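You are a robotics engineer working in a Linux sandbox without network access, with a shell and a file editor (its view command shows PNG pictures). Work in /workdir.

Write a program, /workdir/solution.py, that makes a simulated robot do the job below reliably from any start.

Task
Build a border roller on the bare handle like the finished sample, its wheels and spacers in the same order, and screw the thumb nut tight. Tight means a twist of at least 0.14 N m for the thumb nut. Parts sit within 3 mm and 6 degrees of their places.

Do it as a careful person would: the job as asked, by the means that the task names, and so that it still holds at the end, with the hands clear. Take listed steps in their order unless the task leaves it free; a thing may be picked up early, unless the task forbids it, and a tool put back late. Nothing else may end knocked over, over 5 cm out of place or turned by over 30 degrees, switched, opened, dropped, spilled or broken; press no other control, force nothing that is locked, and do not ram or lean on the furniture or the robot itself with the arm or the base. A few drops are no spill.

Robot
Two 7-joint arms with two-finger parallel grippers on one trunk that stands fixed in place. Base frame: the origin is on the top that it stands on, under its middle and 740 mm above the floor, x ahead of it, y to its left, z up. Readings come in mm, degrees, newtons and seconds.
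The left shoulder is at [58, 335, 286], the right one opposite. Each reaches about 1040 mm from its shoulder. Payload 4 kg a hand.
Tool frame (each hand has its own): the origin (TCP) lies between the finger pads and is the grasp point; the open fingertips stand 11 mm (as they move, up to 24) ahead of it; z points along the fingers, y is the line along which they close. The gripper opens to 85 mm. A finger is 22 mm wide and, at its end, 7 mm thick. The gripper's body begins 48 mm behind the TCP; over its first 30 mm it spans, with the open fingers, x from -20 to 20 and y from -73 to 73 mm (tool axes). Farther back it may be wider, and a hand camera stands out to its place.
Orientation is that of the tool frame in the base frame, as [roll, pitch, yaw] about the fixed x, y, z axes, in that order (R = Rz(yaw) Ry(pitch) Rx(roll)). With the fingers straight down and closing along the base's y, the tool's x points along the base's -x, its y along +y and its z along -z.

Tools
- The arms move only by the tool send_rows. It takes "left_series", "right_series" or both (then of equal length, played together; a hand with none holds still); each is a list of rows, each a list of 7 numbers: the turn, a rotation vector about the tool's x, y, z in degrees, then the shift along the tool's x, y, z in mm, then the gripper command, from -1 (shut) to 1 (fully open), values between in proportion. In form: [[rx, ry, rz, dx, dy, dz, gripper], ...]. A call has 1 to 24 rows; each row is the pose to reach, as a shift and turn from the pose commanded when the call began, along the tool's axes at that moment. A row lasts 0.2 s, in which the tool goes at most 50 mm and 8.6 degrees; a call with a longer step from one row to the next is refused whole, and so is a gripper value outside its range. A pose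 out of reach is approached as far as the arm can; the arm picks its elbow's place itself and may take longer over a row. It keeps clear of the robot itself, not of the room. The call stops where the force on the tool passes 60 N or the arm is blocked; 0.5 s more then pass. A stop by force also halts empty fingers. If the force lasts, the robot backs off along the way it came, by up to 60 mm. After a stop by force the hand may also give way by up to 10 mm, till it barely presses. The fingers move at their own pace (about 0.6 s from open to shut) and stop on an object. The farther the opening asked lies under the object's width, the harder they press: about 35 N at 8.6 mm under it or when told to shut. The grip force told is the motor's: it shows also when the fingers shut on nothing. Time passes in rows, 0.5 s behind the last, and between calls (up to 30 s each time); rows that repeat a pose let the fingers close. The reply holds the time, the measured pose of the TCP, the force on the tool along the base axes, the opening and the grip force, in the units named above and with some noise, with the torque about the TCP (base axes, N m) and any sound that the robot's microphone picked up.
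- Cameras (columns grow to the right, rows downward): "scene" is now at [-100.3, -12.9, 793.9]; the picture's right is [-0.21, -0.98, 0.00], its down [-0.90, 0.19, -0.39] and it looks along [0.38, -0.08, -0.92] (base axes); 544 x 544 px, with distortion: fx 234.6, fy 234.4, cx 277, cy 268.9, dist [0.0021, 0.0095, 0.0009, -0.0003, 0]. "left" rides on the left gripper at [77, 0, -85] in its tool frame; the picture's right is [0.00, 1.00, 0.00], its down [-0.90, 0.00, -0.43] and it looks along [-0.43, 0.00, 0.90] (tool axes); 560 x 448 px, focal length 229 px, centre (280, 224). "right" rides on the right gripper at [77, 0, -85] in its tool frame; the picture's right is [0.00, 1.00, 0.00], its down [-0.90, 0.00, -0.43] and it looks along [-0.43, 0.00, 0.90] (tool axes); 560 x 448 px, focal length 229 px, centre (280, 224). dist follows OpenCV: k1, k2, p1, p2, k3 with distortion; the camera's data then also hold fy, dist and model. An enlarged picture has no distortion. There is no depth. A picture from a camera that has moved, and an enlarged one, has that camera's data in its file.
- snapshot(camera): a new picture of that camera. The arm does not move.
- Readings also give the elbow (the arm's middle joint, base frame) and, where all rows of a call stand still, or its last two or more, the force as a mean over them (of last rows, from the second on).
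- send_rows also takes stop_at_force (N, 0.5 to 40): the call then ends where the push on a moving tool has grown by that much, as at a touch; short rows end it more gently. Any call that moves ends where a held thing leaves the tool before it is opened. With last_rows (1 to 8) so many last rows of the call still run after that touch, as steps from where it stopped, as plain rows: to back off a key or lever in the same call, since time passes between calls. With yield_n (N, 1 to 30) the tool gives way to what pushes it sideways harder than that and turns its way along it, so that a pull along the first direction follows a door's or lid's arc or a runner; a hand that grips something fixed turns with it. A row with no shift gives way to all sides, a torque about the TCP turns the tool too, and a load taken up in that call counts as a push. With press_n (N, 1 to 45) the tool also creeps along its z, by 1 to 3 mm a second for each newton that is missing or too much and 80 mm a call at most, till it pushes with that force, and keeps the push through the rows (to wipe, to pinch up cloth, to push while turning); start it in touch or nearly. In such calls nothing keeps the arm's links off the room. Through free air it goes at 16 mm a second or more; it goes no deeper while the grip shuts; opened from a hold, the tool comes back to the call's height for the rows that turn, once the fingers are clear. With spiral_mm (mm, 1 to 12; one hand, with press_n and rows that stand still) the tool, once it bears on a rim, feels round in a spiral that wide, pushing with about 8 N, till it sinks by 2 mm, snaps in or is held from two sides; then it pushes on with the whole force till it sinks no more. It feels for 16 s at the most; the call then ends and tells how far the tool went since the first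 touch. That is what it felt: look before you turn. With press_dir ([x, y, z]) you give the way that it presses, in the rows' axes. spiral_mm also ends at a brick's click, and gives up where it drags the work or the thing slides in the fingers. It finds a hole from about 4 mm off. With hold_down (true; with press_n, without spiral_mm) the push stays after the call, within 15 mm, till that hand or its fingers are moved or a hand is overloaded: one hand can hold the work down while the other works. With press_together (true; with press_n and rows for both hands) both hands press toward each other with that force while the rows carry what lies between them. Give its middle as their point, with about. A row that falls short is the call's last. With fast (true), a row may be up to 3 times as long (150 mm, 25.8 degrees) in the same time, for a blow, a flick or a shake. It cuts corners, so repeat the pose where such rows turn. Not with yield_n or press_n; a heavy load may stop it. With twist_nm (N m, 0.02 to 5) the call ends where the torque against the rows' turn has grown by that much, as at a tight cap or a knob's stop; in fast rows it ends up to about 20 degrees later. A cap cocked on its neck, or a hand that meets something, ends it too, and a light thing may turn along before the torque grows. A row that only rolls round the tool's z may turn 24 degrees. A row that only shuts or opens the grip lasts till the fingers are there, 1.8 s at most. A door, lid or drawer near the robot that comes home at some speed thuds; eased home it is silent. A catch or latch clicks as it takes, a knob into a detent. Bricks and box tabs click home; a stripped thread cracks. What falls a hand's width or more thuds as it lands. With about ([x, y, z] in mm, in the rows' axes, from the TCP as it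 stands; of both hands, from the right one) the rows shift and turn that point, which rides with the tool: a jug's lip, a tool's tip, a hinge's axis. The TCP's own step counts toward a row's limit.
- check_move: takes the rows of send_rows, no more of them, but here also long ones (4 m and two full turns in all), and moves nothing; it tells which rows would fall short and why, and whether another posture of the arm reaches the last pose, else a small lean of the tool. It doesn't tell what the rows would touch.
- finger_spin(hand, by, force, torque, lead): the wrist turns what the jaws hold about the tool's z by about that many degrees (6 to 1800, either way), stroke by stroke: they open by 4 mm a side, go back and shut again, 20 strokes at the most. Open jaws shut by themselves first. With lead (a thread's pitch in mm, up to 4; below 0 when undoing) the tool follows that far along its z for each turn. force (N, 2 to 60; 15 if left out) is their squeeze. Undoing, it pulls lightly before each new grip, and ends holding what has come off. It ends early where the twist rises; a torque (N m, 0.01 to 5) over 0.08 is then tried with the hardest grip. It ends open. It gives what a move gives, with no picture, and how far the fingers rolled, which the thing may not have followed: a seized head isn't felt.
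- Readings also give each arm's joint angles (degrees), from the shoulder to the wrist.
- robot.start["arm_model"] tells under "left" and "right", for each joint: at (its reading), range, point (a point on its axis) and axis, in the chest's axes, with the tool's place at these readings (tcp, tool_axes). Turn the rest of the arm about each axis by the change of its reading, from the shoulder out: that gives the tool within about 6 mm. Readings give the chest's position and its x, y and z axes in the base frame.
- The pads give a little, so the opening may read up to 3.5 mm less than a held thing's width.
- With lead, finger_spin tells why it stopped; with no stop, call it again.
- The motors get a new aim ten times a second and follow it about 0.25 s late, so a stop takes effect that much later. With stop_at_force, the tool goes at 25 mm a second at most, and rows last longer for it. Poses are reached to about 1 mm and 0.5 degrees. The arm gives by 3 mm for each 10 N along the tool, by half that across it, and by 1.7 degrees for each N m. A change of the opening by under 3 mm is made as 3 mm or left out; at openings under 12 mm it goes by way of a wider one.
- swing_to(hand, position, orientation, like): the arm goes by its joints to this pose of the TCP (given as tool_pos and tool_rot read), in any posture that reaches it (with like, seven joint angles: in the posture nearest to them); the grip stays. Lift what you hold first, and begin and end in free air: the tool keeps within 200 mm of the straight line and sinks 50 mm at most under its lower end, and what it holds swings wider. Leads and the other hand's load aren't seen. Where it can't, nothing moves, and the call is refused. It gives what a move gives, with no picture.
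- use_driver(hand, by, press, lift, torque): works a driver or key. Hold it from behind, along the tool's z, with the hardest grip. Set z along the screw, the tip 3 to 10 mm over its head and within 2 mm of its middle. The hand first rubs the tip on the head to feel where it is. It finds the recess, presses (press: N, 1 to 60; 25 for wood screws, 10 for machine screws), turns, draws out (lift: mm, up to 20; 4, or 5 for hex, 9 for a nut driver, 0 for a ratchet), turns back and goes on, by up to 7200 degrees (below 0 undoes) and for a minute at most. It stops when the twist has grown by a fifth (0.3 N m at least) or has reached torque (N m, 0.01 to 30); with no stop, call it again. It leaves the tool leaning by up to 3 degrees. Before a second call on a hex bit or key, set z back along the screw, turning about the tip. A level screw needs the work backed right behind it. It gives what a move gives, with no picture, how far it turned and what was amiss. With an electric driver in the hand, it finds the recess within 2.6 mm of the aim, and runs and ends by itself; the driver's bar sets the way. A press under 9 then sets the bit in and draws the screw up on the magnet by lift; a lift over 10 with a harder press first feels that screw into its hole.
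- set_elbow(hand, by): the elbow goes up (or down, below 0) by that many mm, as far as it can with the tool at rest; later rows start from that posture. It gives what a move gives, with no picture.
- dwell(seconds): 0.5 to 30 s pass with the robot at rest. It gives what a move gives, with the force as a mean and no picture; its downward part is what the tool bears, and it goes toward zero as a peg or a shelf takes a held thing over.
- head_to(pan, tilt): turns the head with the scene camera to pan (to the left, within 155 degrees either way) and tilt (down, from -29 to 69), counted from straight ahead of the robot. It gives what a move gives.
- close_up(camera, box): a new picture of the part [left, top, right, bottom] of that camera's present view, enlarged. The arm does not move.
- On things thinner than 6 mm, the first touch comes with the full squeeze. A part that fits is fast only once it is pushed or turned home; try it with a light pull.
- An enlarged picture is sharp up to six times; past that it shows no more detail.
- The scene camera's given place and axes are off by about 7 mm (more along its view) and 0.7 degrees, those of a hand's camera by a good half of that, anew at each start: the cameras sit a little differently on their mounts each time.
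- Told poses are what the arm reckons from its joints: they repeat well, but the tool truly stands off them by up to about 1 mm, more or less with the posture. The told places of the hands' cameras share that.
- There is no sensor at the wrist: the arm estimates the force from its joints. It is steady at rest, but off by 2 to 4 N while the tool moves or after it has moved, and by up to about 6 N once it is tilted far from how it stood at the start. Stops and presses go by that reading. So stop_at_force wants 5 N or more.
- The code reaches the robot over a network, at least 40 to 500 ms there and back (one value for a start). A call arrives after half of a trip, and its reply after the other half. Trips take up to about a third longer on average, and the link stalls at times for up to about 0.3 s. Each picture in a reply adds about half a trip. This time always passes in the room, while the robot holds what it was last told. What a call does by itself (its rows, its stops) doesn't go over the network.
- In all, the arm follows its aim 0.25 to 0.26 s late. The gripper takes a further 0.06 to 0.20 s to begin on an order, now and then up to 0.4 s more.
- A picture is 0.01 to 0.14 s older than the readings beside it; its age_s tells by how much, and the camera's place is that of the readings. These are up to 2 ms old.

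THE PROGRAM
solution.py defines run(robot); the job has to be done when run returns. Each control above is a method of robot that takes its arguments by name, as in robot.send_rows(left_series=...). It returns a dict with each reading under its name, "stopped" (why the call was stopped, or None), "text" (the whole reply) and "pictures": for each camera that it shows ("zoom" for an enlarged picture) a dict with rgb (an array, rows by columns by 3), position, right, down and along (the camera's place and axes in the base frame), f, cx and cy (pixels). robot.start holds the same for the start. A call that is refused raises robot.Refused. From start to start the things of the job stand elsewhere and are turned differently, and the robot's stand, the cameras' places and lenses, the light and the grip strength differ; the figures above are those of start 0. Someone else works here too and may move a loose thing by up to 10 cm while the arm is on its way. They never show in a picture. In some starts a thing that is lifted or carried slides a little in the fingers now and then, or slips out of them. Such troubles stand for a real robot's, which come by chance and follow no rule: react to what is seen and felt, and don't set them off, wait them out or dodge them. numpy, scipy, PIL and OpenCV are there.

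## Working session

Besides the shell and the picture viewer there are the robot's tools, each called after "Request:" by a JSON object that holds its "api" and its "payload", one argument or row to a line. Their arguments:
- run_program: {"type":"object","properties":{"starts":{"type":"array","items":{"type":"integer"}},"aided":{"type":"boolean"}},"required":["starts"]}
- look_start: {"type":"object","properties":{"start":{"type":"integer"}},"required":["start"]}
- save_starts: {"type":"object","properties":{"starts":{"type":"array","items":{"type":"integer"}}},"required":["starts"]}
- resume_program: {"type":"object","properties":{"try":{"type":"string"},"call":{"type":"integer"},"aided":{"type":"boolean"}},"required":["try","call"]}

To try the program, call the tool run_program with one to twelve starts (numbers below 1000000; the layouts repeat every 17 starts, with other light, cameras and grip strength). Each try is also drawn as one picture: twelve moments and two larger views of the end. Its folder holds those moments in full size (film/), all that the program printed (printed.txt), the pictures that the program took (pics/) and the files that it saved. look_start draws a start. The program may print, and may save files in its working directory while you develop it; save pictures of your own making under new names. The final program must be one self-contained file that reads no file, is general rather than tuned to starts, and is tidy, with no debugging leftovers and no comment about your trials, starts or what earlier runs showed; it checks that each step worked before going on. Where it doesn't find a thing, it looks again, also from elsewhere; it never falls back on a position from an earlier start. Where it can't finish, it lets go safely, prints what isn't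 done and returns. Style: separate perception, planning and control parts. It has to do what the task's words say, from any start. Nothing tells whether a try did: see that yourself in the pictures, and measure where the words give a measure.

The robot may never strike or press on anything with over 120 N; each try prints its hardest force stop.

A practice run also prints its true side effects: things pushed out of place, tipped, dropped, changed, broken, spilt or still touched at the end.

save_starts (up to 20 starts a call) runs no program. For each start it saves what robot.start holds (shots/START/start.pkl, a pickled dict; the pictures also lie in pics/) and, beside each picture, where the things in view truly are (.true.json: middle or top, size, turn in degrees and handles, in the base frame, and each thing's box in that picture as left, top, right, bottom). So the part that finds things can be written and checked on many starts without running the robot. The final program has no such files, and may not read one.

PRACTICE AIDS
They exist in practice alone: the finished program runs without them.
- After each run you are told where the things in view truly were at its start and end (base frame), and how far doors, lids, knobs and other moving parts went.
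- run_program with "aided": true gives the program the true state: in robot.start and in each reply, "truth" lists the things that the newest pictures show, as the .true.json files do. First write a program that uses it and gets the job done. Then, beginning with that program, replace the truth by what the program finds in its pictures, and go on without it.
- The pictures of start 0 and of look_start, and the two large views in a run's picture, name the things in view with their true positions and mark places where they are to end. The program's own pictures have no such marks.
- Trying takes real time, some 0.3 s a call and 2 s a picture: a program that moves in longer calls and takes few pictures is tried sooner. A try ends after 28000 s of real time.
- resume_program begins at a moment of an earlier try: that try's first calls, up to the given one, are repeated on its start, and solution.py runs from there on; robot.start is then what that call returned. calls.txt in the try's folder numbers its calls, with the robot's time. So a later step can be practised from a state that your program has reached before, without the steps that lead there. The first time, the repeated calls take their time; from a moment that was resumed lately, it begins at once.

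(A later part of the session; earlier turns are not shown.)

```bash
cd /workdir; cat src/32_things.py src/33_sample.py src/35_calib.py
```

```text
# ----------------------------------------------------------------------------
# Perception: finding things
# ----------------------------------------------------------------------------

@dataclass(eq=False)
class Thing:
    kind: Kind
    pose: Pose
    score: float = 1.0
    colour: np.ndarray = None

    @property
    def middle(self):
        return self.pose.along(self.kind.height / 2).p

    @property
    def head_up(self):
        """Its pose if it stood the right way up in the same place."""
        return self.pose if self.pose.tilt < 90 else self.pose.overturned(self.kind.height)


def ring(z, radius, count=24):
    return np.array([radius * heading(a) + z * UP for a in np.linspace(0, 360, count, endpoint=False)])


def chroma(colour):
    return np.ptp(colour, axis=-1) / (np.max(colour, axis=-1) + 1.0)


def hue(colour):
    """In degrees from red."""
    r, g, b = np.moveaxis(colour, -1, 0)
    return np.degrees(np.arctan2(np.sqrt(3) * (g - b), 2 * r - g - b))


def face_colour(view, kind, pose):
    if kind.face is None:
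        return None
    colours = view.colours(pose.to_world(ring(*kind.face)))
    return np.median(colours, 0) if len(colours) > 6 else None


def colour_suits(kind, colour):
    if colour is None:
        return kind.face is None
    if kind is WHEEL:
        return chroma(colour) > 0.2
    if kind in (NUT, SAMPLE):
        return chroma(colour) > 0.3 and abs(hue(colour) - 50) < 30
    if kind is SPACER:
        return colour.max() < 185 and np.ptp(colour) < 35
    return chroma(colour) < 0.4 and colour.max() > 50


def round_spots(view, height, radii, least=0.27, most=12):
    """Places on a level plane round which the picture shows a rim, the clearest first."""
    above = view.from_above(view.point_at(view.size / 2, height), 260)
    maps = directed_edges(above.smooth(0.6), faint=0.025, spread=3)
    directions = range(4 * EDGE_BINS)
    rims = [sum(np.roll(maps[round(k / 2) % EDGE_BINS], np.round(-r * heading(k * 90 / EDGE_BINS)[:2]).astype(int), (1, 0))
                for k in directions) / len(directions) for r in radii]
    clear = cv2.GaussianBlur(np.max(rims, 0), (0, 0), 1)
    peaks = np.argwhere((clear == cv2.dilate(clear, np.ones((21, 21)))) & (clear > least))
    spots = [above.point_at(peak[::-1], height) for peak in sorted(peaks, key=lambda peak: -clear[tuple(peak)])]
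    return [spot for spot in spots if view.contains(view.project(spot), 12 * view.scale(spot))][:most]


def floors(board, kind, point):
    """The heights on which a thing could lie flat at this point."""
    if board is None:
        return [0.0, BOARD_TOP]
    inside = (BOARD_HALF - np.abs(board.to_local(point)[:2])).min()
    return [0.0] * bool(inside < 0) + [BOARD_TOP] * bool(inside > (-70 if kind.has_grip else -8))


def settled(view, kind, score, pose):
    """The same fit lying flat on the board or the table, if the picture agrees with that."""
    head_up = Thing(kind, pose).head_up
    if pose.lying or head_up.p[2] > 2.5 * BOARD_TOP:
        return score, pose
    height = kind.rim[0]
    rim, level = view.project(head_up.along(height).p), head_up.upright().R
    flats = [Pose(view.point_at(rim, floor + height), level).along(-height) for floor in floors(view.board, kind, pose.p)]
    fits = [refine([view], kind.shape, flat if head_up is pose else flat.overturned(kind.height), slack=(5, 0.1, 0.1))
            for flat in flats]
    flat_score, flat = max(fits, key=lambda fit: fit[0])
    doubt = 0.03 + 0.3 / view.scale(pose.p) ** 2
    return max(score, flat_score), flat if flat_score > score - doubt else pose


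def rough_fits(view, kind, guesses, reach, keep):
    halves = (0, kind.period / 2) if kind.period > 1 else (0,)
    return match(view, kind.shape, [pose.spun(a) for pose in guesses for a in halves], reach, cell=1.0, keep=keep)


def fine_fit(view, kind, pose):
    """The best (score, pose) near a pose, however the thing is turned about its axis."""
    return best_fit(view, kind.shape, [pose.spun(a) for a in np.arange(0, kind.period, 6)], 2.0, keep=1)


def confirm(view, kind, rough):
    """The thing that the rough fits lead to, if it holds up; else None."""
    fits = [fine_fit(view, kind, pose) for score, pose in rough if score > max(0.75 * rough[0][0], 0.25)]
    if not fits:
        return None
    score, pose = settled(view, kind, *max(fits, key=lambda fit: fit[0] - abs(wrap(fit[1].tilt, 180)) / 600))
    if kind is NUT:    # only the faint edges of its boss tell which way round it is
        twin = settled(view, kind, *fine_fit(view, kind, pose.overturned(NUT.height + BOSS)))
        score, pose = max((score, pose), twin, key=lambda fit: fit[0] + fit[1].tilt / 3600)
    colour, least = face_colour(view, kind, pose), kind.least_fit - 0.12 * pose.lying
    return Thing(kind, pose, score, colour) if score > least and colour_suits(kind, colour) else None


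def locate(view, kind, guesses, reach):
    """The thing of this kind that the picture shows within reach (mm) of a guessed pose, or None."""
    return confirm(view, kind, rough_fits(view, kind, guesses, reach, keep=8))


def resting_guesses(kind, centre):
    """Poses in which a thing could rest with the middle of its rim at this point: flat, or on an edge."""
    tilts = (4,) if kind.has_grip else (7, 14) if kind is CORE else (15, 30)
    attitudes = [np.eye(3)] + [turn(heading(a), tilt) for tilt in tilts for a in range(0, 360, 45)]
    return [Pose(centre, R).along(-kind.rim[0]) for R in attitudes]


def locate_again(view, thing, reach):
    """A known thing as the picture shows it now, or None."""
    kind, pose = thing.kind, thing.pose
    if pose.lying:
        guesses = [pose.turned(turn(UP, a), thing.middle) for a in range(-21, 22, 3)]
    else:
        guesses = [pose, *resting_guesses(kind, thing.head_up.along(kind.rim[0]).p)]
    seen = locate(view, kind, guesses, reach)
    return gripped([view], seen) if kind.has_grip else seen


def brownness(view, points):
    u = view.project(points)
    inside = view.contains(u)
    u = np.round(np.where(inside[..., None], u, 0)).astype(int)
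    colours = view.image[u[..., 1], u[..., 0]]
    return inside * np.where((abs(hue(colours) - 14) < 14) & (chroma(colours) > 0.25), 1.0, -1.0)


def gripped(views, thing):
    """A roller with its x turned along its brown grip; None if there is no such grip."""
    if thing is None:
        return None
    low, high = GRIP_BOX
    points = np.array(list(itertools.product(np.linspace(low[0] + 3, high[0] - 3, 16),
                                             np.linspace(low[1] + 3, high[1] - 3, 9), (4, high[2] - 3))))
    world = np.array([thing.pose.spun(a).to_world(points) for a in range(360)])
    share = sum(brownness(view, world).mean(1) for view in views)
    if share.max() < 0.2:
        return None
    offsets = np.arange(-12, 13)
    weights = np.maximum(share[(share.argmax() + offsets) % 360] - 0.6 * share.max(), 0)
    return Thing(thing.kind, thing.pose.spun(share.argmax() + weights @ offsets / weights.sum()), thing.score)


def find_board(view):
    """The parts board in a picture from the head, with its x pointing to the left, or None."""
    ahead = np.array([350.0, 0.0, BOARD_TOP])
    above = view.from_above(ahead, 600, cell=2.5)
    guesses = [Pose(ahead - BOARD_TOP * UP).spun(a) for a in np.arange(0, 180, 1.5)]
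    score, pose = best_fit(above, BOARD, guesses, 220, cell=5, windows=(8, 4), slack=(20, 0.1, 0.1))
    return pose if score > 0.35 else None


def covers(view, thing, spot):
    """Whether a known thing accounts for what the picture shows at this spot."""
    discs = [(thing.pose.along(z).p, radius) for z0, z1, radius in thing.kind.drums for z in np.linspace(z0, z1, 6)]
    return any(np.linalg.norm(view.point_at(view.project(spot), centre[2]) - centre) < radius + 3 for centre, radius in discs)


def best_of(things):
    return max(filter(None, things), key=lambda thing: thing.score - thing.kind.least_fit, default=None)


def find_roller(views, kind, known=()):
    """The handle or the sample, apart from the known things; or None."""
    found = []
    for view in views:
        for spot in round_spots(view, BOARD_TOP - 2 + kind.rim[0], (kind.rim[1],), least=0.3, most=4):
            if not any(covers(view, thing, spot) for thing in known):
                found.append(gripped(views, locate(view, kind, resting_guesses(kind, spot), 5)))
    return best_of(found)


def identify(view, spot, floor):
    """The part whose rim the picture shows at this spot, or None."""
    rough = {}
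    for kind in PARTS:
        centre = view.point_at(view.project(spot), floor + kind.rim[0])
        rough[kind] = rough_fits(view, kind, resting_guesses(kind, centre), 5, keep=4)
    best = max(fits[0][0] for fits in rough.values() if fits)
    return best_of(confirm(view, kind, fits) for kind, fits in rough.items() if fits and fits[0][0] > max(0.7 * best, 0.33))


def find_parts(views, known, floor=BOARD_TOP - 3):
    """The parts that rest at about this height in the pictures, apart from the known things."""
    found = []
    for view in views:
        for spot in round_spots(view, floor + 10, (14, 16, 18, 21, 24, 26)):
            if not any(covers(view, thing, spot) for thing in known + found):
                found += filter(None, [identify(view, spot, floor)])
    return found


def find_lying(view, kind, known):
    """A part of this kind on its side, apart from the known things; or None."""
    shape, middle = SIDE_VIEWS[kind], min(kind.height / 2, 20)
    pixels = itertools.product(*[np.linspace(0, size, 9)[1::2] for size in view.size])
    spots = [view.point_at(np.array(pixel), 19) for pixel in pixels]
    reach = 0.7 * np.linalg.norm(spots[5] - spots[9])
    attitudes = [on_its_side(kind, yaw) for yaw in range(0, 360, 6)]
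    rough = [fit for spot in spots
             for fit in match(view, shape, [Pose(spot, R).along(-middle) for R in attitudes], reach, cell=2.0, keep=1, stride=3)
             if not any(covers(view, thing, fit[1].along(middle).p) for thing in known)]
    fits = [best_fit(view, shape, [pose.turned(turn(UP, a), pose.along(middle).p).spun(b)
                                   for a in range(-9, 10, 3) for b in (0, 20, 40)], 6, cell=0.7)
            for _, pose in sorted(rough, key=lambda fit: -fit[0])[:5]]
    return best_of(confirm(view, kind, [fit]) for fit in fits if fit[0] > 0.66)


def locate_spindle(view, pose, fitted, extra=None):
    """The pose of the axle's foot, turned like the core; or None. An extra part may be over the fitted ones."""
    tops = [roller(fitted, above=60 if fitted else -1)]
    if extra:
        caught = (CORE_TOP - seats([*fitted, extra])[-1],) if extra in KEYED else (2, 4, 6) if extra is NUT else ()
        tops += [roller([*fitted, extra], above=60, gap=gap) for gap in (0, *caught)]
    fits = [best_fit(view, top.shape, [pose.spun(a) for a in np.arange(0, top.period, 5)], 10, slack=(5, 0.2, 0.5)) for top in tops]
    score, seen = max(fits, key=lambda fit: fit[0])
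    log('spindle', [round(f[0], 2) for f in fits], seen.along(85).p, round(seen.tilt, 2), round(wrap(seen.yaw, 60), 1))  # DBG
    return seen.along(85).upright().along(-85) if score > 0.32 else None


def locate_on_axle(view, kind, axle, seat):
    """A part on the axle: on its seat (a height), higher up, or hanging askew on the core's top; or None."""
    guesses = [axle.along(z).spun(a) for z in np.arange(seat, AXLE_TIP, 1.5) for a in np.arange(0, kind.period, 10)]
    score, pose = best_fit(view, kind.shape, guesses, 0.8, keep=4, slack=(0.4, 3, 2))
    colour = face_colour(view, kind, pose)
    if score > kind.least_fit and colour_suits(kind, colour):
        return Thing(kind, pose, score, colour)
    askew = resting_guesses(kind, axle.along(CORE_TOP + kind.rim[0] + 3).p)
    part = locate(view, kind, askew, 8) if kind in KEYED else None
    return part if part and axle.to_local(part.middle)[2] > CORE_TOP - kind.height else None


def locate_held(view, kind, pose):
    """The true pose of a part that should be at about this pose between the fingers: (score, pose)."""
    pivot = pose.along(kind.height - 5).p
    guesses = [pose.turned(turn(view.camera.R[:, 0], a), pivot).along(-z) for a in range(-28, 29, 4) for z in range(-6, 13, 3)]
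    likely = [pose] + [guess for _, guess in match(view, kind.shape, guesses, 8, cell=0.7, keep=5)]
    return max((fine_fit(view, kind, guess) for guess in likely), key=lambda fit: fit[0])


def wheel_colour(views, pose):
    """The colour of a stacked wheel between the dark stamps on its side, or None."""
    colours = []
    for view in views:
        facing = bearing(pose.to_local(view.camera.p))
        points = [26 * heading(facing + a) + z * UP for a in range(-50, 51, 3) for z in np.linspace(2, 12, 8)]
        colours += list(view.colours(pose.to_world(points)))
    if len(colours) < 50:
        return None
    vivid = sorted(colours, key=np.ptp)[-len(colours) // 3:]
    return np.median(vivid, 0)


def read_stack(views, pose):
    """The wheels and spacers on the roller at this pose, from the bottom up; None if that is not clear."""
    fits = []
    for kinds in set(itertools.permutations([WHEEL] * 3 + [SPACER] * 2)):
        layers = list(zip(kinds, seats((CORE, *kinds))[1:]))
        outside = Shape(rims=[(z + h, kind.width / 2 - 0.4, 0, 1.0) for kind, z in layers for h in (0.4, kind.height - 0.4)],
                        solids=[(z, z + kind.height, kind.width / 2 - 0.6, 0, -1, 0) for kind, z in layers])
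        fits.append((refine(views, outside, pose, windows=(1.2, 0.8), slack=(0.3, 0.3, 0.1))[0], layers))
    fits.sort(key=lambda fit: -fit[0])
    log('stack', [(round(s, 2), ''.join(k.name[0] for k, _ in l)) for s, l in fits[:3]])  # DBG
    stack = [Thing(kind, pose.along(z), colour=wheel_colour(views, pose.along(z)) if kind is WHEEL else None)
             for kind, z in fits[0][1]]
    clear = fits[0][0] > fits[1][0] + 0.03 and all(thing.colour is not None for thing in stack if thing.kind is WHEEL)
    return stack if clear else None


def solve_mount(sightings, height):
    """The camera's offset from its told pose, from sightings of one point at a known height.

    A sighting is (told camera pose, the point in the camera's frame).
    Returns the offset, the point, and the largest disagreement left, in mm.
    """
    def unpack(x):
        return Pose(x[:3], Rotation.from_rotvec(x[3:6], degrees=True).as_matrix())

    def misses(x):
        for told, seen in sightings:
            miss = (told @ unpack(x)).to_local(x[6:]) - seen
            depth = miss @ unit(seen)
            yield miss - depth * unit(seen), depth * (150 / np.linalg.norm(seen)) ** 2

    def residuals(x):
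        rows = [np.append(side / 0.2, depth / 1.0) for side, depth in misses(x)]
        return np.hstack(rows + [x[:3] / 4.0, x[3:6] / 0.5, (x[8] - height) / 0.5])

    first = np.mean([told.to_world(seen) for told, seen in sightings], 0)
    x = least_squares(residuals, np.hstack([np.zeros(6), first]), loss='soft_l1', f_scale=2).x
    return unpack(x), x[6:], max(np.linalg.norm(side) for side, _ in misses(x))
```

```bash
cd /workdir; cat src/40_kinematics.py src/45_plans.py
```

```text
# ----------------------------------------------------------------------------
# Planning: the robot's shape and reach
# ----------------------------------------------------------------------------

FULL_OPENING = 85.0
READY_POSTURE = (0, 25, -40, 88, 15, 75, 0)    # elbow up, fingers down


def fingertip(opening):
    """How far the fingertips stand ahead of the TCP; they swing forward as they shut."""
    def swing(width):
        return np.sqrt(57.0 ** 2 - (width / 2 - 5.5) ** 2)
    return 11.0 + swing(opening) - swing(FULL_OPENING)


def hand_spheres(opening):
    """Spheres (x, y, z, radius) in the tool frame that cover the hand and the wrist."""
    half, tip = opening / 2, fingertip(opening)
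    balls = []
    for side in (-1, 1):
        for x in (-8, 0, 8):
            balls += [(x, side * (half + 3.5), tip - back, 3.5) for back in (3.5, 9)]
            balls += [(x * 0.6, side * (half + 7), tip - back, 7) for back in (15, 25, 35)]
        for t in np.linspace(0, 1, 4):
            y, z = (1 - t) * (half + 22) + t * 60, (1 - t) * (tip - 53) - t * 78
            balls += [(x, side * y, z, 13) for x in (-6, 6)]
        balls += [(x, side * y, -156, 18) for x in (45, 64) for y in (10, 30)]
    balls += [(0, y, -68, 20) for y in (-20, 0, 20)]
    balls += [(48, 0, -92, 15), (48, 0, -110, 15), (-48, 0, -93, 17), (-48, 0, -110, 17), (58, 0, -115, 12),
              (80, 0, -100, 22)]
    balls += [(0, 0, z, 42) for z in range(-115, -320, -34)]
    return np.array(balls, float)


def tool_facing(direction, yaw):
    """The tool's axes with the fingers along direction and the camera looking toward yaw."""
    level = np.column_stack([-heading(yaw), heading(yaw + 90), -UP])
    return shortest_turn(-UP, unit(direction)) @ level


class Linkage:
    """Forward and inverse kinematics of one arm, for many postures at once."""

    def __init__(self, start, name):
        model = start['arm_model'][name]
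        chest = Pose(start['chest position'], np.transpose(start['chest axes']))
        self.rest, self.limits = np.radians(model['at']), np.radians(model['range'])
        self.points = chest.to_world(model['point'])
        self.axes = unit(np.array(model['axis']) @ chest.R.T)
        self.tool = chest @ Pose(model['tcp'], Rotation.from_matrix(np.transpose(model['tool_axes'])).as_matrix())
        self.shoulder = self.points[1]

    def forward(self, q):
        """Each joint's point and axis, and the tool's position and axes."""
        q = np.atleast_2d(q)
        R, t = np.tile(np.eye(3), (len(q), 1, 1)), np.zeros((len(q), 3))
        points, axes = np.empty((2, len(q), 7, 3))
        for j in range(7):
            points[:, j], axes[:, j] = R @ self.points[j] + t, R @ self.axes[j]
            R = R @ Rotation.from_rotvec((q[:, j:j + 1] - self.rest[j]) * self.axes[j]).as_matrix()
            t = points[:, j] - R @ self.points[j]
        return points, axes, R @ self.tool.p + t, R @ self.tool.R

    def _step(self, q, p, R, free=np.ones(7)):
        """The least change of the joints that takes the tool toward a pose, and how far off it is."""
        points, axes, tcp, tool = self.forward(q)
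        miss = np.hstack([(p - tcp) / 300, Rotation.from_matrix(R @ tool.transpose(0, 2, 1)).as_rotvec()])
        J = np.concatenate([np.cross(axes, tcp[:, None] - points) / 300, axes], 2) * free[:, None]
        step = (J @ np.linalg.solve(J.transpose(0, 2, 1) @ J + 3e-4 * np.eye(6), miss[..., None]))[..., 0]
        return step * np.minimum(1, 0.4 / (np.abs(step).max(1, keepdims=True) + 1e-9)), np.linalg.norm(miss, axis=1)

    def inverse(self, poses, rolls):
        """Elbow-up joint angles for each pose, given the upper arm's roll, and whether they reach it."""
        p, R = np.array([pose.p for pose in poses]), np.array([pose.R for pose in poses])
        wrist = p - R[:, :, 2] * np.linalg.norm(self.tool.p - self.points[5]) - self.shoulder
        q = np.tile(np.radians(READY_POSTURE), (len(p), 1))
        ready = self.forward(q[0])[0][0, 5] - self.shoulder
        q[:, 0] += self.axes[0, 2] * (np.arctan2(wrist[:, 1], wrist[:, 0]) - np.arctan2(ready[1], ready[0]))
        spin = self.forward(q)[3].transpose(0, 2, 1) @ R
        q[:, 6] += np.sign(self.axes[6] @ self.tool.axis) * np.arctan2(spin[:, 1, 0] - spin[:, 0, 1],
                                                                       spin[:, 0, 0] + spin[:, 1, 1])
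        for _ in range(25):
            q[:, 2] += np.clip(rolls - q[:, 2], -0.2, 0.2)
            step, miss = self._step(q, p, R, free=np.arange(7) != 2)
            q += step
        return wrap(q, 2 * np.pi), miss < 0.005

    def follow(self, joints, path):
        """The joint angles that the arm takes along a path of rows; None if it loses the path."""
        q, track = np.radians([joints]), []
        for pose in path:
            for _ in range(3):
                step, miss = self._step(q, pose.p, pose.R)
                q = q + step
            if miss[0] > 0.005:
                return None
            track.append(q[0])
        return np.array(track)

    def bulk(self, joints):
        """The arm as an obstacle for the other arm."""
        points, _, tcp, _ = (x[0] for x in self.forward(np.radians(joints)))
        links = [(points[1] * [1, 1, 0], points[1], 55), (points[1], points[3], 55), (points[3], points[5], 55),
                 (points[5], points[6], 50), (points[6], tcp, 75)]
        return Obstacles(drums=[(Pose(a, shortest_turn(UP, b - a)), radius, np.linalg.norm(b - a)) for a, b, radius in links])

    def strain(self, q, surroundings):
        """What each posture costs; infinite if it will not do.

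        Good postures keep the joints off their ends, and the elbow ahead of the shoulder and in the clear.
        """
        spare = np.degrees(np.minimum(q - self.limits[:, 0], self.limits[:, 1] - q))
        points = self.forward(q)[0]
        t = np.linspace(0, 1, 7)[:, None]
        links = [points[:, None, a] + t * (points[:, None, b] - points[:, None, a]) for a, b in ((1, 3), (3, 5))]
        gap = surroundings.distance(np.concatenate(links, 1)).min(1) - 55
        elbow = points[:, 3] - self.shoulder
        outward = np.sign(self.shoulder[1]) * elbow[:, 1] - elbow[:, 0]
        cost = (np.maximum(0, 1 - spare / [25, 25, 25, 20, 25, 25, 50]) ** 2).sum(1) * 4
        cost += np.maximum(0, 1 - gap / 110) ** 2 * 4 + (np.degrees(q[:, 2]) / 45 + 1) ** 2 * 0.2
        cost += np.maximum(0, outward) / 50
        cost[(spare.min(1) < 4) | (spare[:, 6] < 8) | (gap < 25) | (outward > 90) | (elbow[:, 2] < 60)] = np.inf
        return cost

    def postures(self, poses, surroundings):
        """The best joint angles (degrees) for each pose, and their cost: infinite where there are none."""
        rolls = np.radians([-60, -45, -30, -10, 15])
        q, reached = self.inverse([pose for pose in poses for _ in rolls], np.tile(rolls, len(poses)))
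        cost = np.where(reached, self.strain(q, surroundings), np.inf).reshape(len(poses), len(rolls))
        return np.degrees(q.reshape(len(poses), len(rolls), 7)[np.arange(len(poses)), cost.argmin(1)]), cost.min(1)


class Obstacles:
    """Boxes and cylinders that a hand has to keep clear of."""

    def __init__(self, boxes=(), drums=()):
        self.boxes, self.drums = list(boxes), list(drums)

    def __add__(self, other):
        return Obstacles(self.boxes + other.boxes, self.drums + other.drums)

    def distance(self, points):
        """Each point's distance from the nearest obstacle; negative inside one."""
        gaps = []
        for pose, low, high in self.boxes:
            local = pose.to_local(points)
            gaps.append(np.maximum(low - local, local - high))
        for pose, radius, height in self.drums:
            local = pose.to_local(points)
            gaps.append(np.stack([np.hypot(local[..., 0], local[..., 1]) - radius,
                                  np.maximum(-local[..., 2], local[..., 2] - height)], -1))
        nearest = np.full(np.shape(points)[:-1], 1000.0)
        for gap in gaps:
            nearest = np.minimum(nearest, np.linalg.norm(np.maximum(gap, 0), axis=-1) + np.minimum(gap.max(-1), 0))
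        return nearest

    def clearance(self, poses, balls):
        """For each tool pose, how far the tool's spheres stay from the obstacles."""
        centres = np.array([pose.to_world(balls[:, :3]) for pose in poses])
        return (self.distance(centres) - balls[:, 3]).min(1)


TRUNK = Obstacles(boxes=[(Pose(), (-122, -27, 45), (78, 27, 112))],
                  drums=[(Pose(), 51, 60), (Pose((4, 0, 104), turn((0, 1, 0), -14.5)), 18, 700)])


# ----------------------------------------------------------------------------
# Planning: grasps, places and routes
# ----------------------------------------------------------------------------

CROSSING_HEIGHT = 116.0    # whatever stays above this clears an upright axle and the sample
FINGERS_DOWN = np.diag([-1.0, 1.0, -1.0])


@dataclass
class Option:
    """A way to do something: where the tool works, where it comes in from, and what that costs."""
    cost: float
    pose: Pose
    entry: Pose
    opening: float = FULL_OPENING

    @property
    def stations(self):
        return [lifted(self.entry, hand_spheres(self.opening), CROSSING_HEIGHT), self.entry, self.pose]


def bulk(things):
    drums = [(thing.pose.along(z0), radius, z1 - z0) for thing in things for z0, z1, radius in thing.kind.drums]
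    boxes = [(thing.pose, *box) for thing in things if thing.kind.has_grip for box in (GRIP_BOX, TANG_BOX)]
    return Obstacles(boxes, drums)


def ground(board):
    return Obstacles([(Pose(), (-2000, -2000, -50), (2000, 2000, 0)), (board, (*-BOARD_HALF, -5), (*BOARD_HALF, BOARD_TOP))])


def load_spheres(kind, pose):
    """Spheres (x, y, z, radius) that cover a thing in this pose."""
    balls = []
    for z0, z1, radius in kind.drums:
        half = (z1 - z0) / 2
        if half < radius:
            balls += [(*point, half) for point in ring(z0 + half, radius - half, 12)]
        else:
            balls += [(0, 0, z, radius) for z in np.linspace(z0 + radius, z1 - radius, 8)]
    if kind.has_grip:
        balls += [(x, y, 10, 10) for x in range(30, 145, 10) for y in (-3, 3)]
    balls = np.array(balls, float)
    return np.column_stack([pose.to_world(balls[:, :3]), balls[:, 3]])


def backed_off(tool, way, balls, obstacles, gap, most):
    """How far the tool has to move along a direction to leave a gap to the obstacles; infinite if over most."""
    steps = np.arange(0, most, 0.5)
    centres = tool.to_world(balls[:, :3]) + steps[:, None, None] * way
    clear = (obstacles.distance(centres) - balls[:, 3]).min(1) > gap
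    return steps[clear.argmax()] if clear.any() else np.inf


def pinches(frames, leans, width, span, floor):
    """Options to shut along the y of each (cost, frame), with the fingertips as far down its z as the floor allows.

    The thing's sides reach from the frame's origin up to span.
    """
    options = []
    for spare, extra in ((18, 0), (9, 1.5)):
        tips = np.vstack([hand_spheres(width), hand_spheres(width + spare)])
        tips = tips[tips[:, 2] > 0]
        for (cost, frame), lean in itertools.product(frames, leans):
            R = FINGERS_DOWN @ turn((0, 1, 0), lean)
            tool = frame @ Pose(R @ [6 * np.sign(lean), 0, -fingertip(width)], R)
            rise = backed_off(tool, frame.axis, tips, floor, 0.5, span - 4.5)
            if tool.axis[2] < -0.5 and np.isfinite(rise):
                tool = tool.shifted(rise * frame.axis)
                options.append(Option(cost + extra + abs(lean) / 6 + max(0, 8 - span + rise), tool, tool.along(-40), width + spare))
    return options


def grasps(thing, floor):
    """The ways to take a thing; one that has fallen over is taken as nearly from its top as can be."""
    kind, pose = thing.kind, thing.pose
    leans = (0, 10, -10, 20, -20, 28, -28)
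    if kind.has_grip:
        frames = [((x - 63) / 10, (pose @ Pose((x, 0, 2))).spun(a)) for x in (63, 75, 90) for a in (0, 180)]
        return pinches(frames, leans, kind.width, 16, floor)
    if pose.lying:
        base, span = Pose(pose.along(max(kind.height - 18, kind.height / 2)).p - 7 * UP), 12
        spins = bearing(pose.axis) + np.array([0, 180])
    else:
        foot = {CORE: kind.height - 26, WHEEL: 3.0, NUT: 3.0}.get(kind, -1.0)
        base, span = thing.head_up.along(foot), kind.height - foot
        spins = np.arange(0, 360, kind.period) + kind.period / 2 - 90 if kind.flats else np.arange(0, 360, 15)
    frames = [(0, base.spun(a)) for a in spins]
    if pose.tilt < 45:
        return pinches(frames, leans, kind.width, span, floor)
    return [replace(option, cost=option.cost + angle_between(-option.pose.axis, pose.axis) / 2)
            for option in pinches(frames, range(-50, 51, 10), kind.width, span, floor)]


def holds(handle, floor):
    """The ways to hold the handle by the end of its grip, leaning away from the axle."""
    return [option for side in (1, -1) for option in pinches(
        [((125 - x) / 30, (handle.pose @ Pose((x, 0, 4))).spun(90 - 90 * side)) for x in (125, 110, 95)],
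        side * np.array([20, 30, 40]), handle.kind.width, 14, floor)]


def in_sight(options, eye, thing, others):
    """The options, dearer where other things would hide the thing from the camera on the way in."""
    share = np.linspace(0.15, 1, 12)
    for option in options:
        line = thing.middle + share[:, None] * ((option.entry @ eye).p - thing.middle)
        option.cost += np.clip((thing.kind.rim[1] * (1 - share) - others.distance(line)).max() / 3, 0, 6)
    return options


def sweep(handle):
    """The room that a hand needs to turn the nut."""
    return Obstacles(drums=[(handle.pose.along(z), radius, 300) for z, radius in ((85, 40), (115, 70), (175, 104))])


def lifted(pose, balls, height):
    """The pose raised till none of the tool's spheres is under the height."""
    lowest = (pose.to_world(balls[:, :3])[:, 2] - balls[:, 3]).min()
    return pose.shifted(max(0.0, height - lowest) * UP)


def crowding(gap, least, ample):
    """The cost of coming this near to something."""
    return np.where(gap < least, np.inf, 5 * np.maximum(0, 1 - gap / ample) ** 2)


def wary(options, doubted):
    """The options, dearer where they are like tool poses that have led to trouble."""
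    for option, pose in itertools.product(options, doubted):
        option.cost += 4 * (np.linalg.norm(option.pose.p - pose.p) < 30 and option.pose.angle_to(pose) < 25)
    return options


def cheapest_first(options):
    return sorted((option for option in options if np.isfinite(option.cost)), key=lambda option: option.cost)


def choose(options, hand, width, floor, things, surroundings, batch=40):
    """The best option that the hand can carry out with a thing of this width, or None.

    floor, things and surroundings are obstacles: the first may be skimmed, the last is the robot itself.
    """
    for option in options:
        balls, shut = hand_spheres(option.opening), hand_spheres(width)
        way = option.stations + straight_path([option.entry, option.pose], step=15)
        option.cost += (crowding(min(floor.clearance([option.pose], b)[0] for b in (balls, shut)), 0.0, 0.5)
                        + crowding(things.clearance(way, balls).min(), 1.5, 8)
                        + crowding(surroundings.clearance(way, balls).min(), 4, 25)
                        + hand.pose.angle_to(option.pose) / 120)
    options = cheapest_first(options)
    for first in range(0, len(options), batch):
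        some = options[first:first + batch]
        stations = [pose for option in some for pose in option.stations]
        for option, strain in zip(some, hand.linkage.postures(stations, surroundings)[1].reshape(len(some), -1)):
            option.cost += strain.max()
        if cheapest_first(some):
            return cheapest_first(some)[0]
    return None


def routes(start, goal, balls, height):
    """Paths of rows from start to goal that cross above a height: the direct one, then detours."""
    high = [lifted(pose, balls, height) for pose in (start, goal)]
    rotation = Rotation.from_matrix(goal.R @ start.R.T).as_rotvec(degrees=True)
    middle = (high[0].p + high[1].p) / 2
    halfway = Rotation.from_rotvec(rotation / 2, degrees=True).as_matrix() @ start.R
    turns = [halfway] + ([turn(UP, 180) @ halfway] if abs(rotation[2]) > 90 else [])
    for R, aside in itertools.product(turns, (0, 70, 140)):
        across = straight_path([high[0], Pose(middle + [aside, 0, 0], R), high[1]], step=40, turn_step=7.5)
        yield straight_path([start, high[0]]) + [lifted(pose, balls, height) for pose in across] + [goal]


def free_places(board, kind, obstacles, yaws, margin=12.0):
    """Upright poses on the board for a thing, each with the room that is left round it."""
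    balls = load_spheres(kind, Pose())
    steps = [np.arange(-half + 30, half - 29, 15) for half in BOARD_HALF]
    poses = [Pose(board.to_world([u, v, BOARD_TOP])).spun(yaw) for u, v, yaw in itertools.product(*steps, yaws)]
    on_board = [(np.abs(board.to_local(pose.to_world(balls[:, :3]))[:, :2]) + balls[:, 3:] < BOARD_HALF - margin).all()
                for pose in poses]
    poses = list(itertools.compress(poses, on_board))
    return list(zip(poses, obstacles.clearance(poses, balls)))


def handle_lies_well(board, pose, shoulder, slack=0.0):
    """Whether a handle lies flat on the board, its grip toward the holding arm but not too near that arm's shoulder."""
    ends = board.to_local(pose.to_world([[0, 0, 0], [110, 0, 0]]))[:, :2]
    wrist = pose.to_world([250, 0, 0]) - shoulder
    return (pose.tilt < 2 and (np.abs(ends) < BOARD_HALF - 18 + slack).all() and abs(pose.p[0] - 380) < 110 + slack
            and abs(pose.yaw + 118) < 58 + slack and np.hypot(*wrist[:2]) > 268 - slack)


def handle_places(board, handle, obstacles, shoulder, away=0.0, most=24):
    """(cost, pose) for the roomiest and nearest places where the handle would lie well, at least so far away."""
    places = [(np.linalg.norm(pose.p - handle.pose.p) / 100 + max(0, 45 - room) / 6
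               + max(0, 110 - obstacles.distance(pose.along(60).p)) / 10 + abs(board.to_local(pose.p)[1]) / 30, pose)
              for pose, room in free_places(board, handle.kind, obstacles, range(-165, -69, 10), margin=4)
              if room > 8 and handle_lies_well(board, pose, shoulder, slack=-8)
              and np.linalg.norm((pose.p - handle.pose.p)[:2]) >= away]
    return sorted(places, key=lambda place: place[0])[:most]


def part_places(board, load, near, obstacles, shoulder, most=8):
    """(cost, pose) for roomy places near a point to stand a held part on, or else to lay it on, its top away from the arm."""
    kind = load.kind
    spots = [(np.linalg.norm(pose.p - near) / 100 + max(0, 60 - room) / 6 + max(0, 280 - pose.p[0]) / 30
              + abs(board.to_local(pose.p)[1]) / 40, pose)
             for pose, room in free_places(board, kind, obstacles, [0], margin=20) if room > 20]
    across = bearing(load.pose.R[1]) - 90
    places = []
    for (cost, spot), yaw in itertools.product(sorted(spots, key=lambda spot: spot[0])[:most], range(0, 360, 30)):
        places.append((cost, spot.spun(yaw)))
        if load.pose.tilt < 135 and heading(yaw) @ (spot.p - shoulder) > 0:
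            lying = Pose(spot.p + kind.rim[1] * UP - kind.height / 2 * heading(yaw), on_its_side(kind, yaw))
            way_back = spot.p + np.outer([60, 100, 140], heading(yaw) + UP)
            hindrance = max(0, 100 - obstacles.distance(way_back).min()) / 3
            places += [(cost + 20 + hindrance, lying.spun(a - across)) for a in (0, 180)]
    return places


def released(tool, width, obstacles, gap=0.8):
    """The tool's pose, raised till the hand is clear of the obstacles."""
    return tool.shifted(min(60, backed_off(tool, UP, hand_spheres(width), obstacles, gap, 60)) * UP)


def holds_well(load):
    """Whether a part, posed in the tool frame, is held so that it can go on the axle."""
    lean = 180 - load.pose.tilt
    return lean < 3.5 and abs(load.pose.p[0]) < 1.8 if load.kind is NUT else lean < 33


def followed(tool, before, thing):
    """A tool pose that was meant for a thing's former pose, moved along with the thing."""
    spin = bearing(thing.pose.R.T @ before.R[:, 0])
    twin = thing.pose if thing.kind.has_grip else thing.pose.spun(spin - wrap(spin, thing.kind.period))
    moved = twin @ before.inverse() @ tool
    return moved.shifted((tool.p - moved.p)[2] * UP) if max(before.tilt, twin.tilt) < 2 else moved
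```

```bash
cd /workdir; cat src/50_control.py; sed -n 1,200p src/60_job.py
```

```text
# ----------------------------------------------------------------------------
# Control
# ----------------------------------------------------------------------------

SWING_SAG = 50.0
LOAD_SAG = 8.0     # a load may slide down in the fingers
TOUCH = 7.0        # N


class Trouble(Exception):
    """A step did not work out."""


class Rig:
    """The robot, its two hands and its latest readings."""

    def __init__(self, robot):
        self.robot, self.readings = robot, robot.start
        self.left, self.right = Hand(self, 'left'), Hand(self, 'right')

    def call(self, control, **arguments):
        try:
            reply = getattr(self.robot, control)(**arguments)
        except self.robot.Refused as refusal:
            raise Trouble(f'{control} was refused: {refusal}') from None
        if 'left_tool_pos' in reply:
            self.readings = reply
        return reply

    def close_up(self, camera, box, mount=Pose()):
        box = [int(round(x)) for x in box]
        return View(self.call('close_up', camera=camera, box=box)['pictures']['zoom'], mount)

    def look_ahead(self, pan, tilt):
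        self.call('head_to', pan=pan, tilt=tilt)
        size = np.array(self.robot.start['pictures']['scene']['rgb'].shape[1::-1])
        return self.close_up('scene', [*(0.2 * size), *(0.8 * size)])


class Hand:
    """One arm with its gripper and its camera."""

    def __init__(self, rig, name):
        self.rig, self.name = rig, name
        self.linkage = Linkage(rig.robot.start, name)
        self.aim = self.pose
        self.opening = FULL_OPENING
        self.load = None    # the held thing, with its pose in the tool frame
        self.mount = Pose()
        self._lens = View(rig.robot.start['pictures'][name])
        self._eye = self.pose.inverse() @ self._lens.told

    def _read(self, what):
        return self.rig.readings[f'{self.name}_{what}']

    @property
    def pose(self):
        return Pose(self._read('tool_pos'), Rotation.from_euler('xyz', self._read('tool_rot'), degrees=True).as_matrix())

    @property
    def joints(self):
        return np.array(self._read('joint angles'), float)

    @property
    def width(self):
        return float(self._read('grip_width'))

    @property
    def eye(self):
        """The camera's pose in the tool frame."""
        return self._eye @ self.mount

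    @property
    def surroundings(self):
        """The rest of the robot."""
        other = self.rig.right if self is self.rig.left else self.rig.left
        return TRUNK + other.linkage.bulk(other.joints)

    @property
    def spheres(self):
        balls = hand_spheres(min(self.width, FULL_OPENING))
        return np.vstack([balls, load_spheres(self.load.kind, self.load.pose)]) if self.load else balls

    def _send(self, poses, **options):
        """Plays the poses as rows; returns why the hand stopped early, or None."""
        steps = [self.aim.inverse() @ pose for pose in poses]
        rows = [[*Rotation.from_matrix(step.R).as_rotvec(degrees=True), *step.p, 2 * self.opening / FULL_OPENING - 1]
                for step in steps]
        stopped = self.rig.call('send_rows', **{f'{self.name}_series': np.array(rows).tolist()}, **options)['stopped']
        # The joints stick and slip round their aim, so a small miss is only partly believed.
        astray = stopped or 'press_n' in options or self.miss(poses[-1]) > 2.5
        self.aim = self.pose if astray else poses[-1].toward(self.pose, 0.3)
        return stopped

    def use(self, control, **arguments):
        """Runs one of the robot's own motions; returns its reply."""
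        reply = self.rig.call(control, hand=self.name, **arguments)
        self.aim = self.pose
        return reply

    def move(self, *waypoints, step=45.0, **options):
        """Goes straight through the waypoints; returns why it stopped early, or None."""
        path = straight_path([self.aim, *waypoints], step)
        for first in range(0, len(path), 24):
            stopped = self._send(path[first:first + 24], **options)
            if stopped:
                return stopped
        return None

    def go(self, *waypoints, step=45.0):
        """Moves through free air, and makes sure that the hand got there."""
        for attempt in range(3):
            stopped = self.move(*waypoints[-1 if attempt else 0:], step=step)
            self.check_load()
            if stopped:
                raise Trouble(f'the {self.name} hand was {stopped}')
            if self.miss(waypoints[-1]) < 2.5:
                return
        raise Trouble(f'the {self.name} hand fell short of its goal')

    def miss(self, goal):
        """How far the hand is from a pose, in mm; a degree counts as one."""
        return max(np.linalg.norm(self.pose.p - goal.p), self.pose.angle_to(goal))

    def grip(self, opening):
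        self.opening = float(np.clip(opening, 0, FULL_OPENING))
        self._send([self.aim] * 3)

    @property
    def has_load(self):
        return self.load is not None and self.width > self.load.kind.width - 6

    def check_load(self):
        if self.load and not self.has_load:
            lost, self.load = self.load, None
            raise Trouble(f'the {lost.kind.name} slipped out of the fingers')

    def let_go(self):
        self.grip(self.load.kind.width + 16)
        self.load = None

    def lower_and_let_go(self):
        """Feels straight down till the load rests on something, and leaves it there."""
        self.move(self.aim.shifted(-self.aim.p[2] * UP), step=5, stop_at_force=TOUCH)
        self.let_go()

    def rise(self):
        """Goes straight up, to above the things on the table."""
        above = lifted(self.aim, self.spheres, CROSSING_HEIGHT)
        if self.miss(above) > 3:
            self.go(above, step=20)

    def spin(self, degrees, pitch, torque):
        """Screws what is between the fingers clockwise and ends open; returns whether it resisted with this torque."""
        self.load = None
        for _ in range(8):
            reply = self.use('finger_spin', by=float(np.clip(degrees, 20, 1800)), lead=pitch, torque=torque)
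            self.opening = self.width
            degrees -= reply['fingers rolled']
            if reply['stopped'] or degrees < 20:
                break
        return 'twist' in (reply['stopped'] or '')

    def route(self, goal, then=(), height=CROSSING_HEIGHT):
        """A path of rows to the goal that suits the arm, also for the poses that come after; or None."""
        balls, surroundings = self.spheres, self.surroundings
        least = min(12.0, surroundings.clearance([self.pose, goal], balls).min() - 1)
        for path in routes(self.pose, goal, balls, height + LOAD_SAG * bool(self.load)):
            if surroundings.clearance(path, balls).min() > least:
                track = self.linkage.follow(self.joints, path + straight_path([goal, *then]))
                if track is not None and np.isfinite(self.linkage.strain(track, surroundings)).all():
                    return path
        return None

    def way_up(self, pose):
        """Waypoints from a pose up to where the hand is free to swing, with its fingers down."""
        level = Pose(pose.p, shortest_turn(pose.axis, -UP) @ pose.R)
        return [lifted(pose, self.spheres, CROSSING_HEIGHT + LOAD_SAG), lifted(level, self.spheres, CROSSING_HEIGHT + SWING_SAG)]

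    def swing(self, goal, then=()):
        """Goes by the joints to a place over the goal, in the posture that suits the last pose best; returns the way down."""
        way = [*then[::-1], goal, *self.way_up(goal)]
        joints, _ = self.linkage.postures(way[:1], self.surroundings)
        track = self.linkage.follow(joints[0], straight_path(way))
        if track is None or not np.isfinite(self.linkage.strain(track, self.surroundings)).all():
            raise Trouble(f'the {self.name} hand cannot reach {np.round(goal.p)}')
        self.move(*self.way_up(self.pose))
        self.use('swing_to', position=way[-1].p.tolist(), like=np.degrees(track[-1]).tolist(),
                 orientation=Rotation.from_matrix(way[-1].R).as_euler('xyz', degrees=True).tolist())
        self.check_load()
        return [way[-2], goal]

    def travel(self, goal, then=(), height=CROSSING_HEIGHT):
        """Takes the hand over the things on the table to a pose, ready to go on through the poses in then."""
        self.go(*(self.route(goal, then, height) or self.swing(goal, then)))

    def look(self, point, half):
        """An enlarged picture that reaches half (mm) round the point."""
        lens = self._lens
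        lens.camera = self.pose @ self.eye
        reach = np.clip(half * lens.scale(point) / lens.size[1], 1 / 13, 1 / 2) * lens.size
        middle = np.clip(lens.project(point) + 0.5, reach, lens.size - reach)
        return self.rig.close_up(self.name, [*(middle - reach), *(middle + reach)], self.mount)


# ----------------------------------------------------------------------------
# The job
# ----------------------------------------------------------------------------

HOLDER_REST = Pose((380, -470, 300), tool_facing(-UP, -60))
BUILDER_REST = Pose((380, 400, 300), tool_facing(-UP, 60))
TWISTS = (0.3, 0.23, 0.18)     # N m; a lesser one serves if the fingers slip first
PITCH = 1.0
SEAT_TOLERANCE = 2.2
ATTEMPTS = 8


class Crowded(Trouble):
    """A hand has no room to work."""


def aiming(point, offset, R):
    """The tool pose with these axes that has the point at this offset in its own frame."""
    return Pose(point - R @ offset, R)


def same_part(thing, wanted):
    if thing.kind is not wanted.kind:
        return False
    return thing.kind is not WHEEL or abs(wrap(hue(thing.colour) - hue(wanted.colour))) < 35


class Job:
    """The left hand builds; the right hand holds the handle while the nut is tightened."""

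    def __init__(self, robot):
        self.rig = Rig(robot)
        self.hand, self.holder = self.rig.left, self.rig.right
        self.board = self.sample = self.handle = None
        self.loose = []     # the parts that lie about
        self.fitted = []    # the kinds of those on the axle, from the bottom up
        self.to_fit = []    # the parts that are still to go on, in their order
        self.key = 0.0      # how the core is turned
        self.cramped = False    # whether the handle's place has proved too tight
        self.chosen = []    # the tool pose that was chosen last, if any
        self.doubted = []   # those that have led to trouble in the present step

    def things(self, but=None):
        return [thing for thing in (self.sample, self.handle, *self.loose) if thing and thing is not but]

    def loose_part(self, wanted):
        return best_of(thing for thing in self.loose if same_part(thing, wanted))

    # Looking round

    def look(self, point, half):
        view = self.hand.look(point, half)
        view.board = self.board
        return view

    def find_board(self):
        for pan, tilt in ((0, 62), (15, 55), (-15, 55)):
            self.board = find_board(self.rig.look_ahead(pan, tilt))
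            if self.board:
                return
            self.hand.travel(BUILDER_REST)
        raise Trouble('the parts board is not in sight')

    def overviews(self, shift=0.0, inward=30.0):
        views = []
        self.hand.opening = FULL_OPENING
        for u in np.linspace(300, -320, 5):
            middle = self.board.to_world([u + shift, inward, 10])
            self.hand.travel(aiming(middle, (20, 0, 290), tool_facing(-UP, self.board.yaw)))
            self.rig.tag = 'survey'  # DBG
            views.append(self.look(middle, 145))
        return views

    def calibrate(self):
        """Learns how the camera sits on the hand, by looking at the sample's nut from all round."""
        top = self.sample.pose.along(SAMPLE.height).p
        sightings, miss = [], np.inf
        for yaw, offset in ((90, (40, 80, 190)), (0, (15, 0, 45)), (90, (15, 0, 45)), (180, (15, 0, 45)),
                            (270, (15, 0, 45)), (225, (-20, -80, 150))):
            self.hand.travel(aiming(top, offset, tool_facing(-UP, yaw)))
            self.rig.tag = 'calib'  # DBG
            view = self.look(top - 8 * UP, 38)
            seen = locate(view, SAMPLE, [Pose(top).along(-SAMPLE.height)], 20)
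            if seen:
                sightings.append((view.told, view.camera.to_local(seen.pose.along(SAMPLE.height).p)))
                self.hand.mount, top, miss = solve_mount(sightings, BOARD_TOP + SAMPLE.height)
        log('mount', len(sightings), self.hand.mount.p, Rotation.from_matrix(self.hand.mount.R).as_rotvec(degrees=True), top, miss)  # DBG
        if len(sightings) < 5 or miss > 1.0:
            self.hand.mount = Pose()
            raise Trouble('the views of the sample do not agree')
        self.sample.pose = Pose(top, self.sample.pose.upright().R).along(-SAMPLE.height)

    def read_sample(self):
        middle = self.sample.pose.along(45).p
        views = []
        for aside in (0, 50, -50):
            yaw = bearing(middle - self.board.p) + aside
            self.hand.travel(aiming(middle, (-40, 0, 150), tool_facing(heading(yaw) * 0.6 - UP, yaw)))
            self.rig.tag = 'order'  # DBG
            views.append(self.look(middle, 60))
            stack = read_stack(views, self.sample.pose)
            if stack:
                return stack
        raise Trouble('the order of the sample cannot be made out')

    def study(self):
        """Finds the board, the sample and the loose things, and reads the order of the parts."""
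        self.holder.travel(HOLDER_REST)
        self.find_board()
        views = self.overviews()
        self.sample = find_roller(views, SAMPLE) or find_roller(self.overviews(shift=75), SAMPLE)
        if self.sample is None:
            raise Trouble('the sample is not in sight')
        self.calibrate()
        stack = self.read_sample()
        for view in views:
            view.camera = view.told @ self.hand.mount
        self.board = refine(views, BOARD, self.board, windows=(12, 6, 3, 1.5), slack=(30, 0.1, 0.1))[1]
        log('board', self.board.p, self.board.yaw)  # DBG
        for view in views:
            view.board = self.board
        self.to_fit = [Thing(CORE, None), *stack, Thing(COLLAR, None), Thing(NUT, None)]
        self.take_stock(views)

    def find_handle(self, views):
        """The handle with the fitted parts, and perhaps with the next one; or None."""
        stacks = [self.fitted] + [[*self.fitted, part.kind] for part in self.to_fit[:1]]
        return best_of(find_roller(views, roller(stack), [self.sample]) for stack in stacks)

    def take_stock(self, views):
        self.handle = self.find_handle(views)
        self.loose = []
        self.loose = find_parts(views, self.things())
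        wanted = self.to_fit[0]
        if wanted.kind in SIDE_VIEWS and not self.loose_part(wanted):
            self.loose += filter(None, [best_of(find_lying(view, wanted.kind, self.things()) for view in views)])
        if not self.loose_part(wanted):    # it may rest on something
            self.loose += find_parts(views, self.things(), floor=BOARD_TOP + GRIP_BOX[1][2])
        log('stock', *[f'\n   {t.kind.name} {t.score:.2f} {t.middle.round(1)} t{t.pose.tilt:.0f} y{t.pose.yaw:.0f} {t.colour}' for t in self.things()])  # DBG

    def search(self, found, what):
        """Looks over the table, from one place after another, till found() gives something."""
        for shift, inward in ((0, 30), (75, 30), (-40, 90)):
            if found():
                break
            self.take_stock(self.overviews(shift, inward))
        if not found():
            raise Trouble(f'the {what} is nowhere in sight')
        return found()

    def look_again(self, thing, reach):
        """Brings a thing's pose up to date; returns by how much it has changed."""
        kind = thing.kind
        self.rig.tag = 'again ' + kind.name  # DBG
        if kind.has_grip:
            view = self.look(thing.pose.to_world([35, 0, 35]), 80 + reach)
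        else:
            view = self.look(thing.middle, max(kind.rim[1], kind.height / 2) + 6 + reach)
        seen = locate_again(view, thing, reach)
        log('again', kind.name, seen and (round(seen.score, 2), seen.pose.p, round(seen.pose.tilt, 1), round(seen.pose.yaw, 1)))  # DBG
        if seen is None or not (kind.has_grip or same_part(seen, thing)):
            raise Trouble(f'the {kind.name} is not where it was')
        change = np.linalg.norm(seen.middle - thing.middle) + angle_between(seen.pose.axis, thing.pose.axis) / 2
        thing.pose = seen.pose
        return change

    # Taking and putting

    def best(self, options, hand, width, but=None, reserved=Obstacles()):
        option = choose(wary(options, self.doubted), hand, width, ground(self.board), bulk(self.things(but)),
                        hand.surroundings + reserved)
        if option is None:
            raise Crowded(f'the {hand.name} hand has no room to work')
        log('option', round(option.cost, 1), option.pose.p, 'lean', round(180 - option.pose.tilt), 'yaw', round(wrap(option.pose.yaw + 180 - 135) + 135), 'open', option.opening)  # DBG
        self.chosen = [option.pose]
        return option

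    def best_grasp(self, thing):
        options = in_sight(grasps(thing, ground(self.board)), self.hand.eye, thing, bulk(self.things(but=thing)))
        return self.best(options, self.hand, thing.kind.width)

    def approach(self, thing):
        """Brings the open hand to just short of a thing that it has looked at there; returns the grasp."""
        hand = self.hand
        grasp = self.best_grasp(thing)
        hand.opening = FULL_OPENING
        hand.travel(lifted(grasp.entry, hand.spheres, CROSSING_HEIGHT), then=[grasp.entry, grasp.pose])
        self.look_again(thing, 20)
        if thing.kind.has_grip:
            grasp = self.best_grasp(thing)
            hand.opening = grasp.opening
            hand.travel(grasp.entry, then=[grasp.pose])
            return grasp
        for _ in range(3):
            grasp = self.best_grasp(thing)
            hand.opening = grasp.opening
            if hand.miss(grasp.entry) > 8:
                hand.travel(grasp.entry, then=[grasp.pose], height=CROSSING_HEIGHT - 10)
            before = thing.pose
            if self.look_again(thing, 10) < 4:
```

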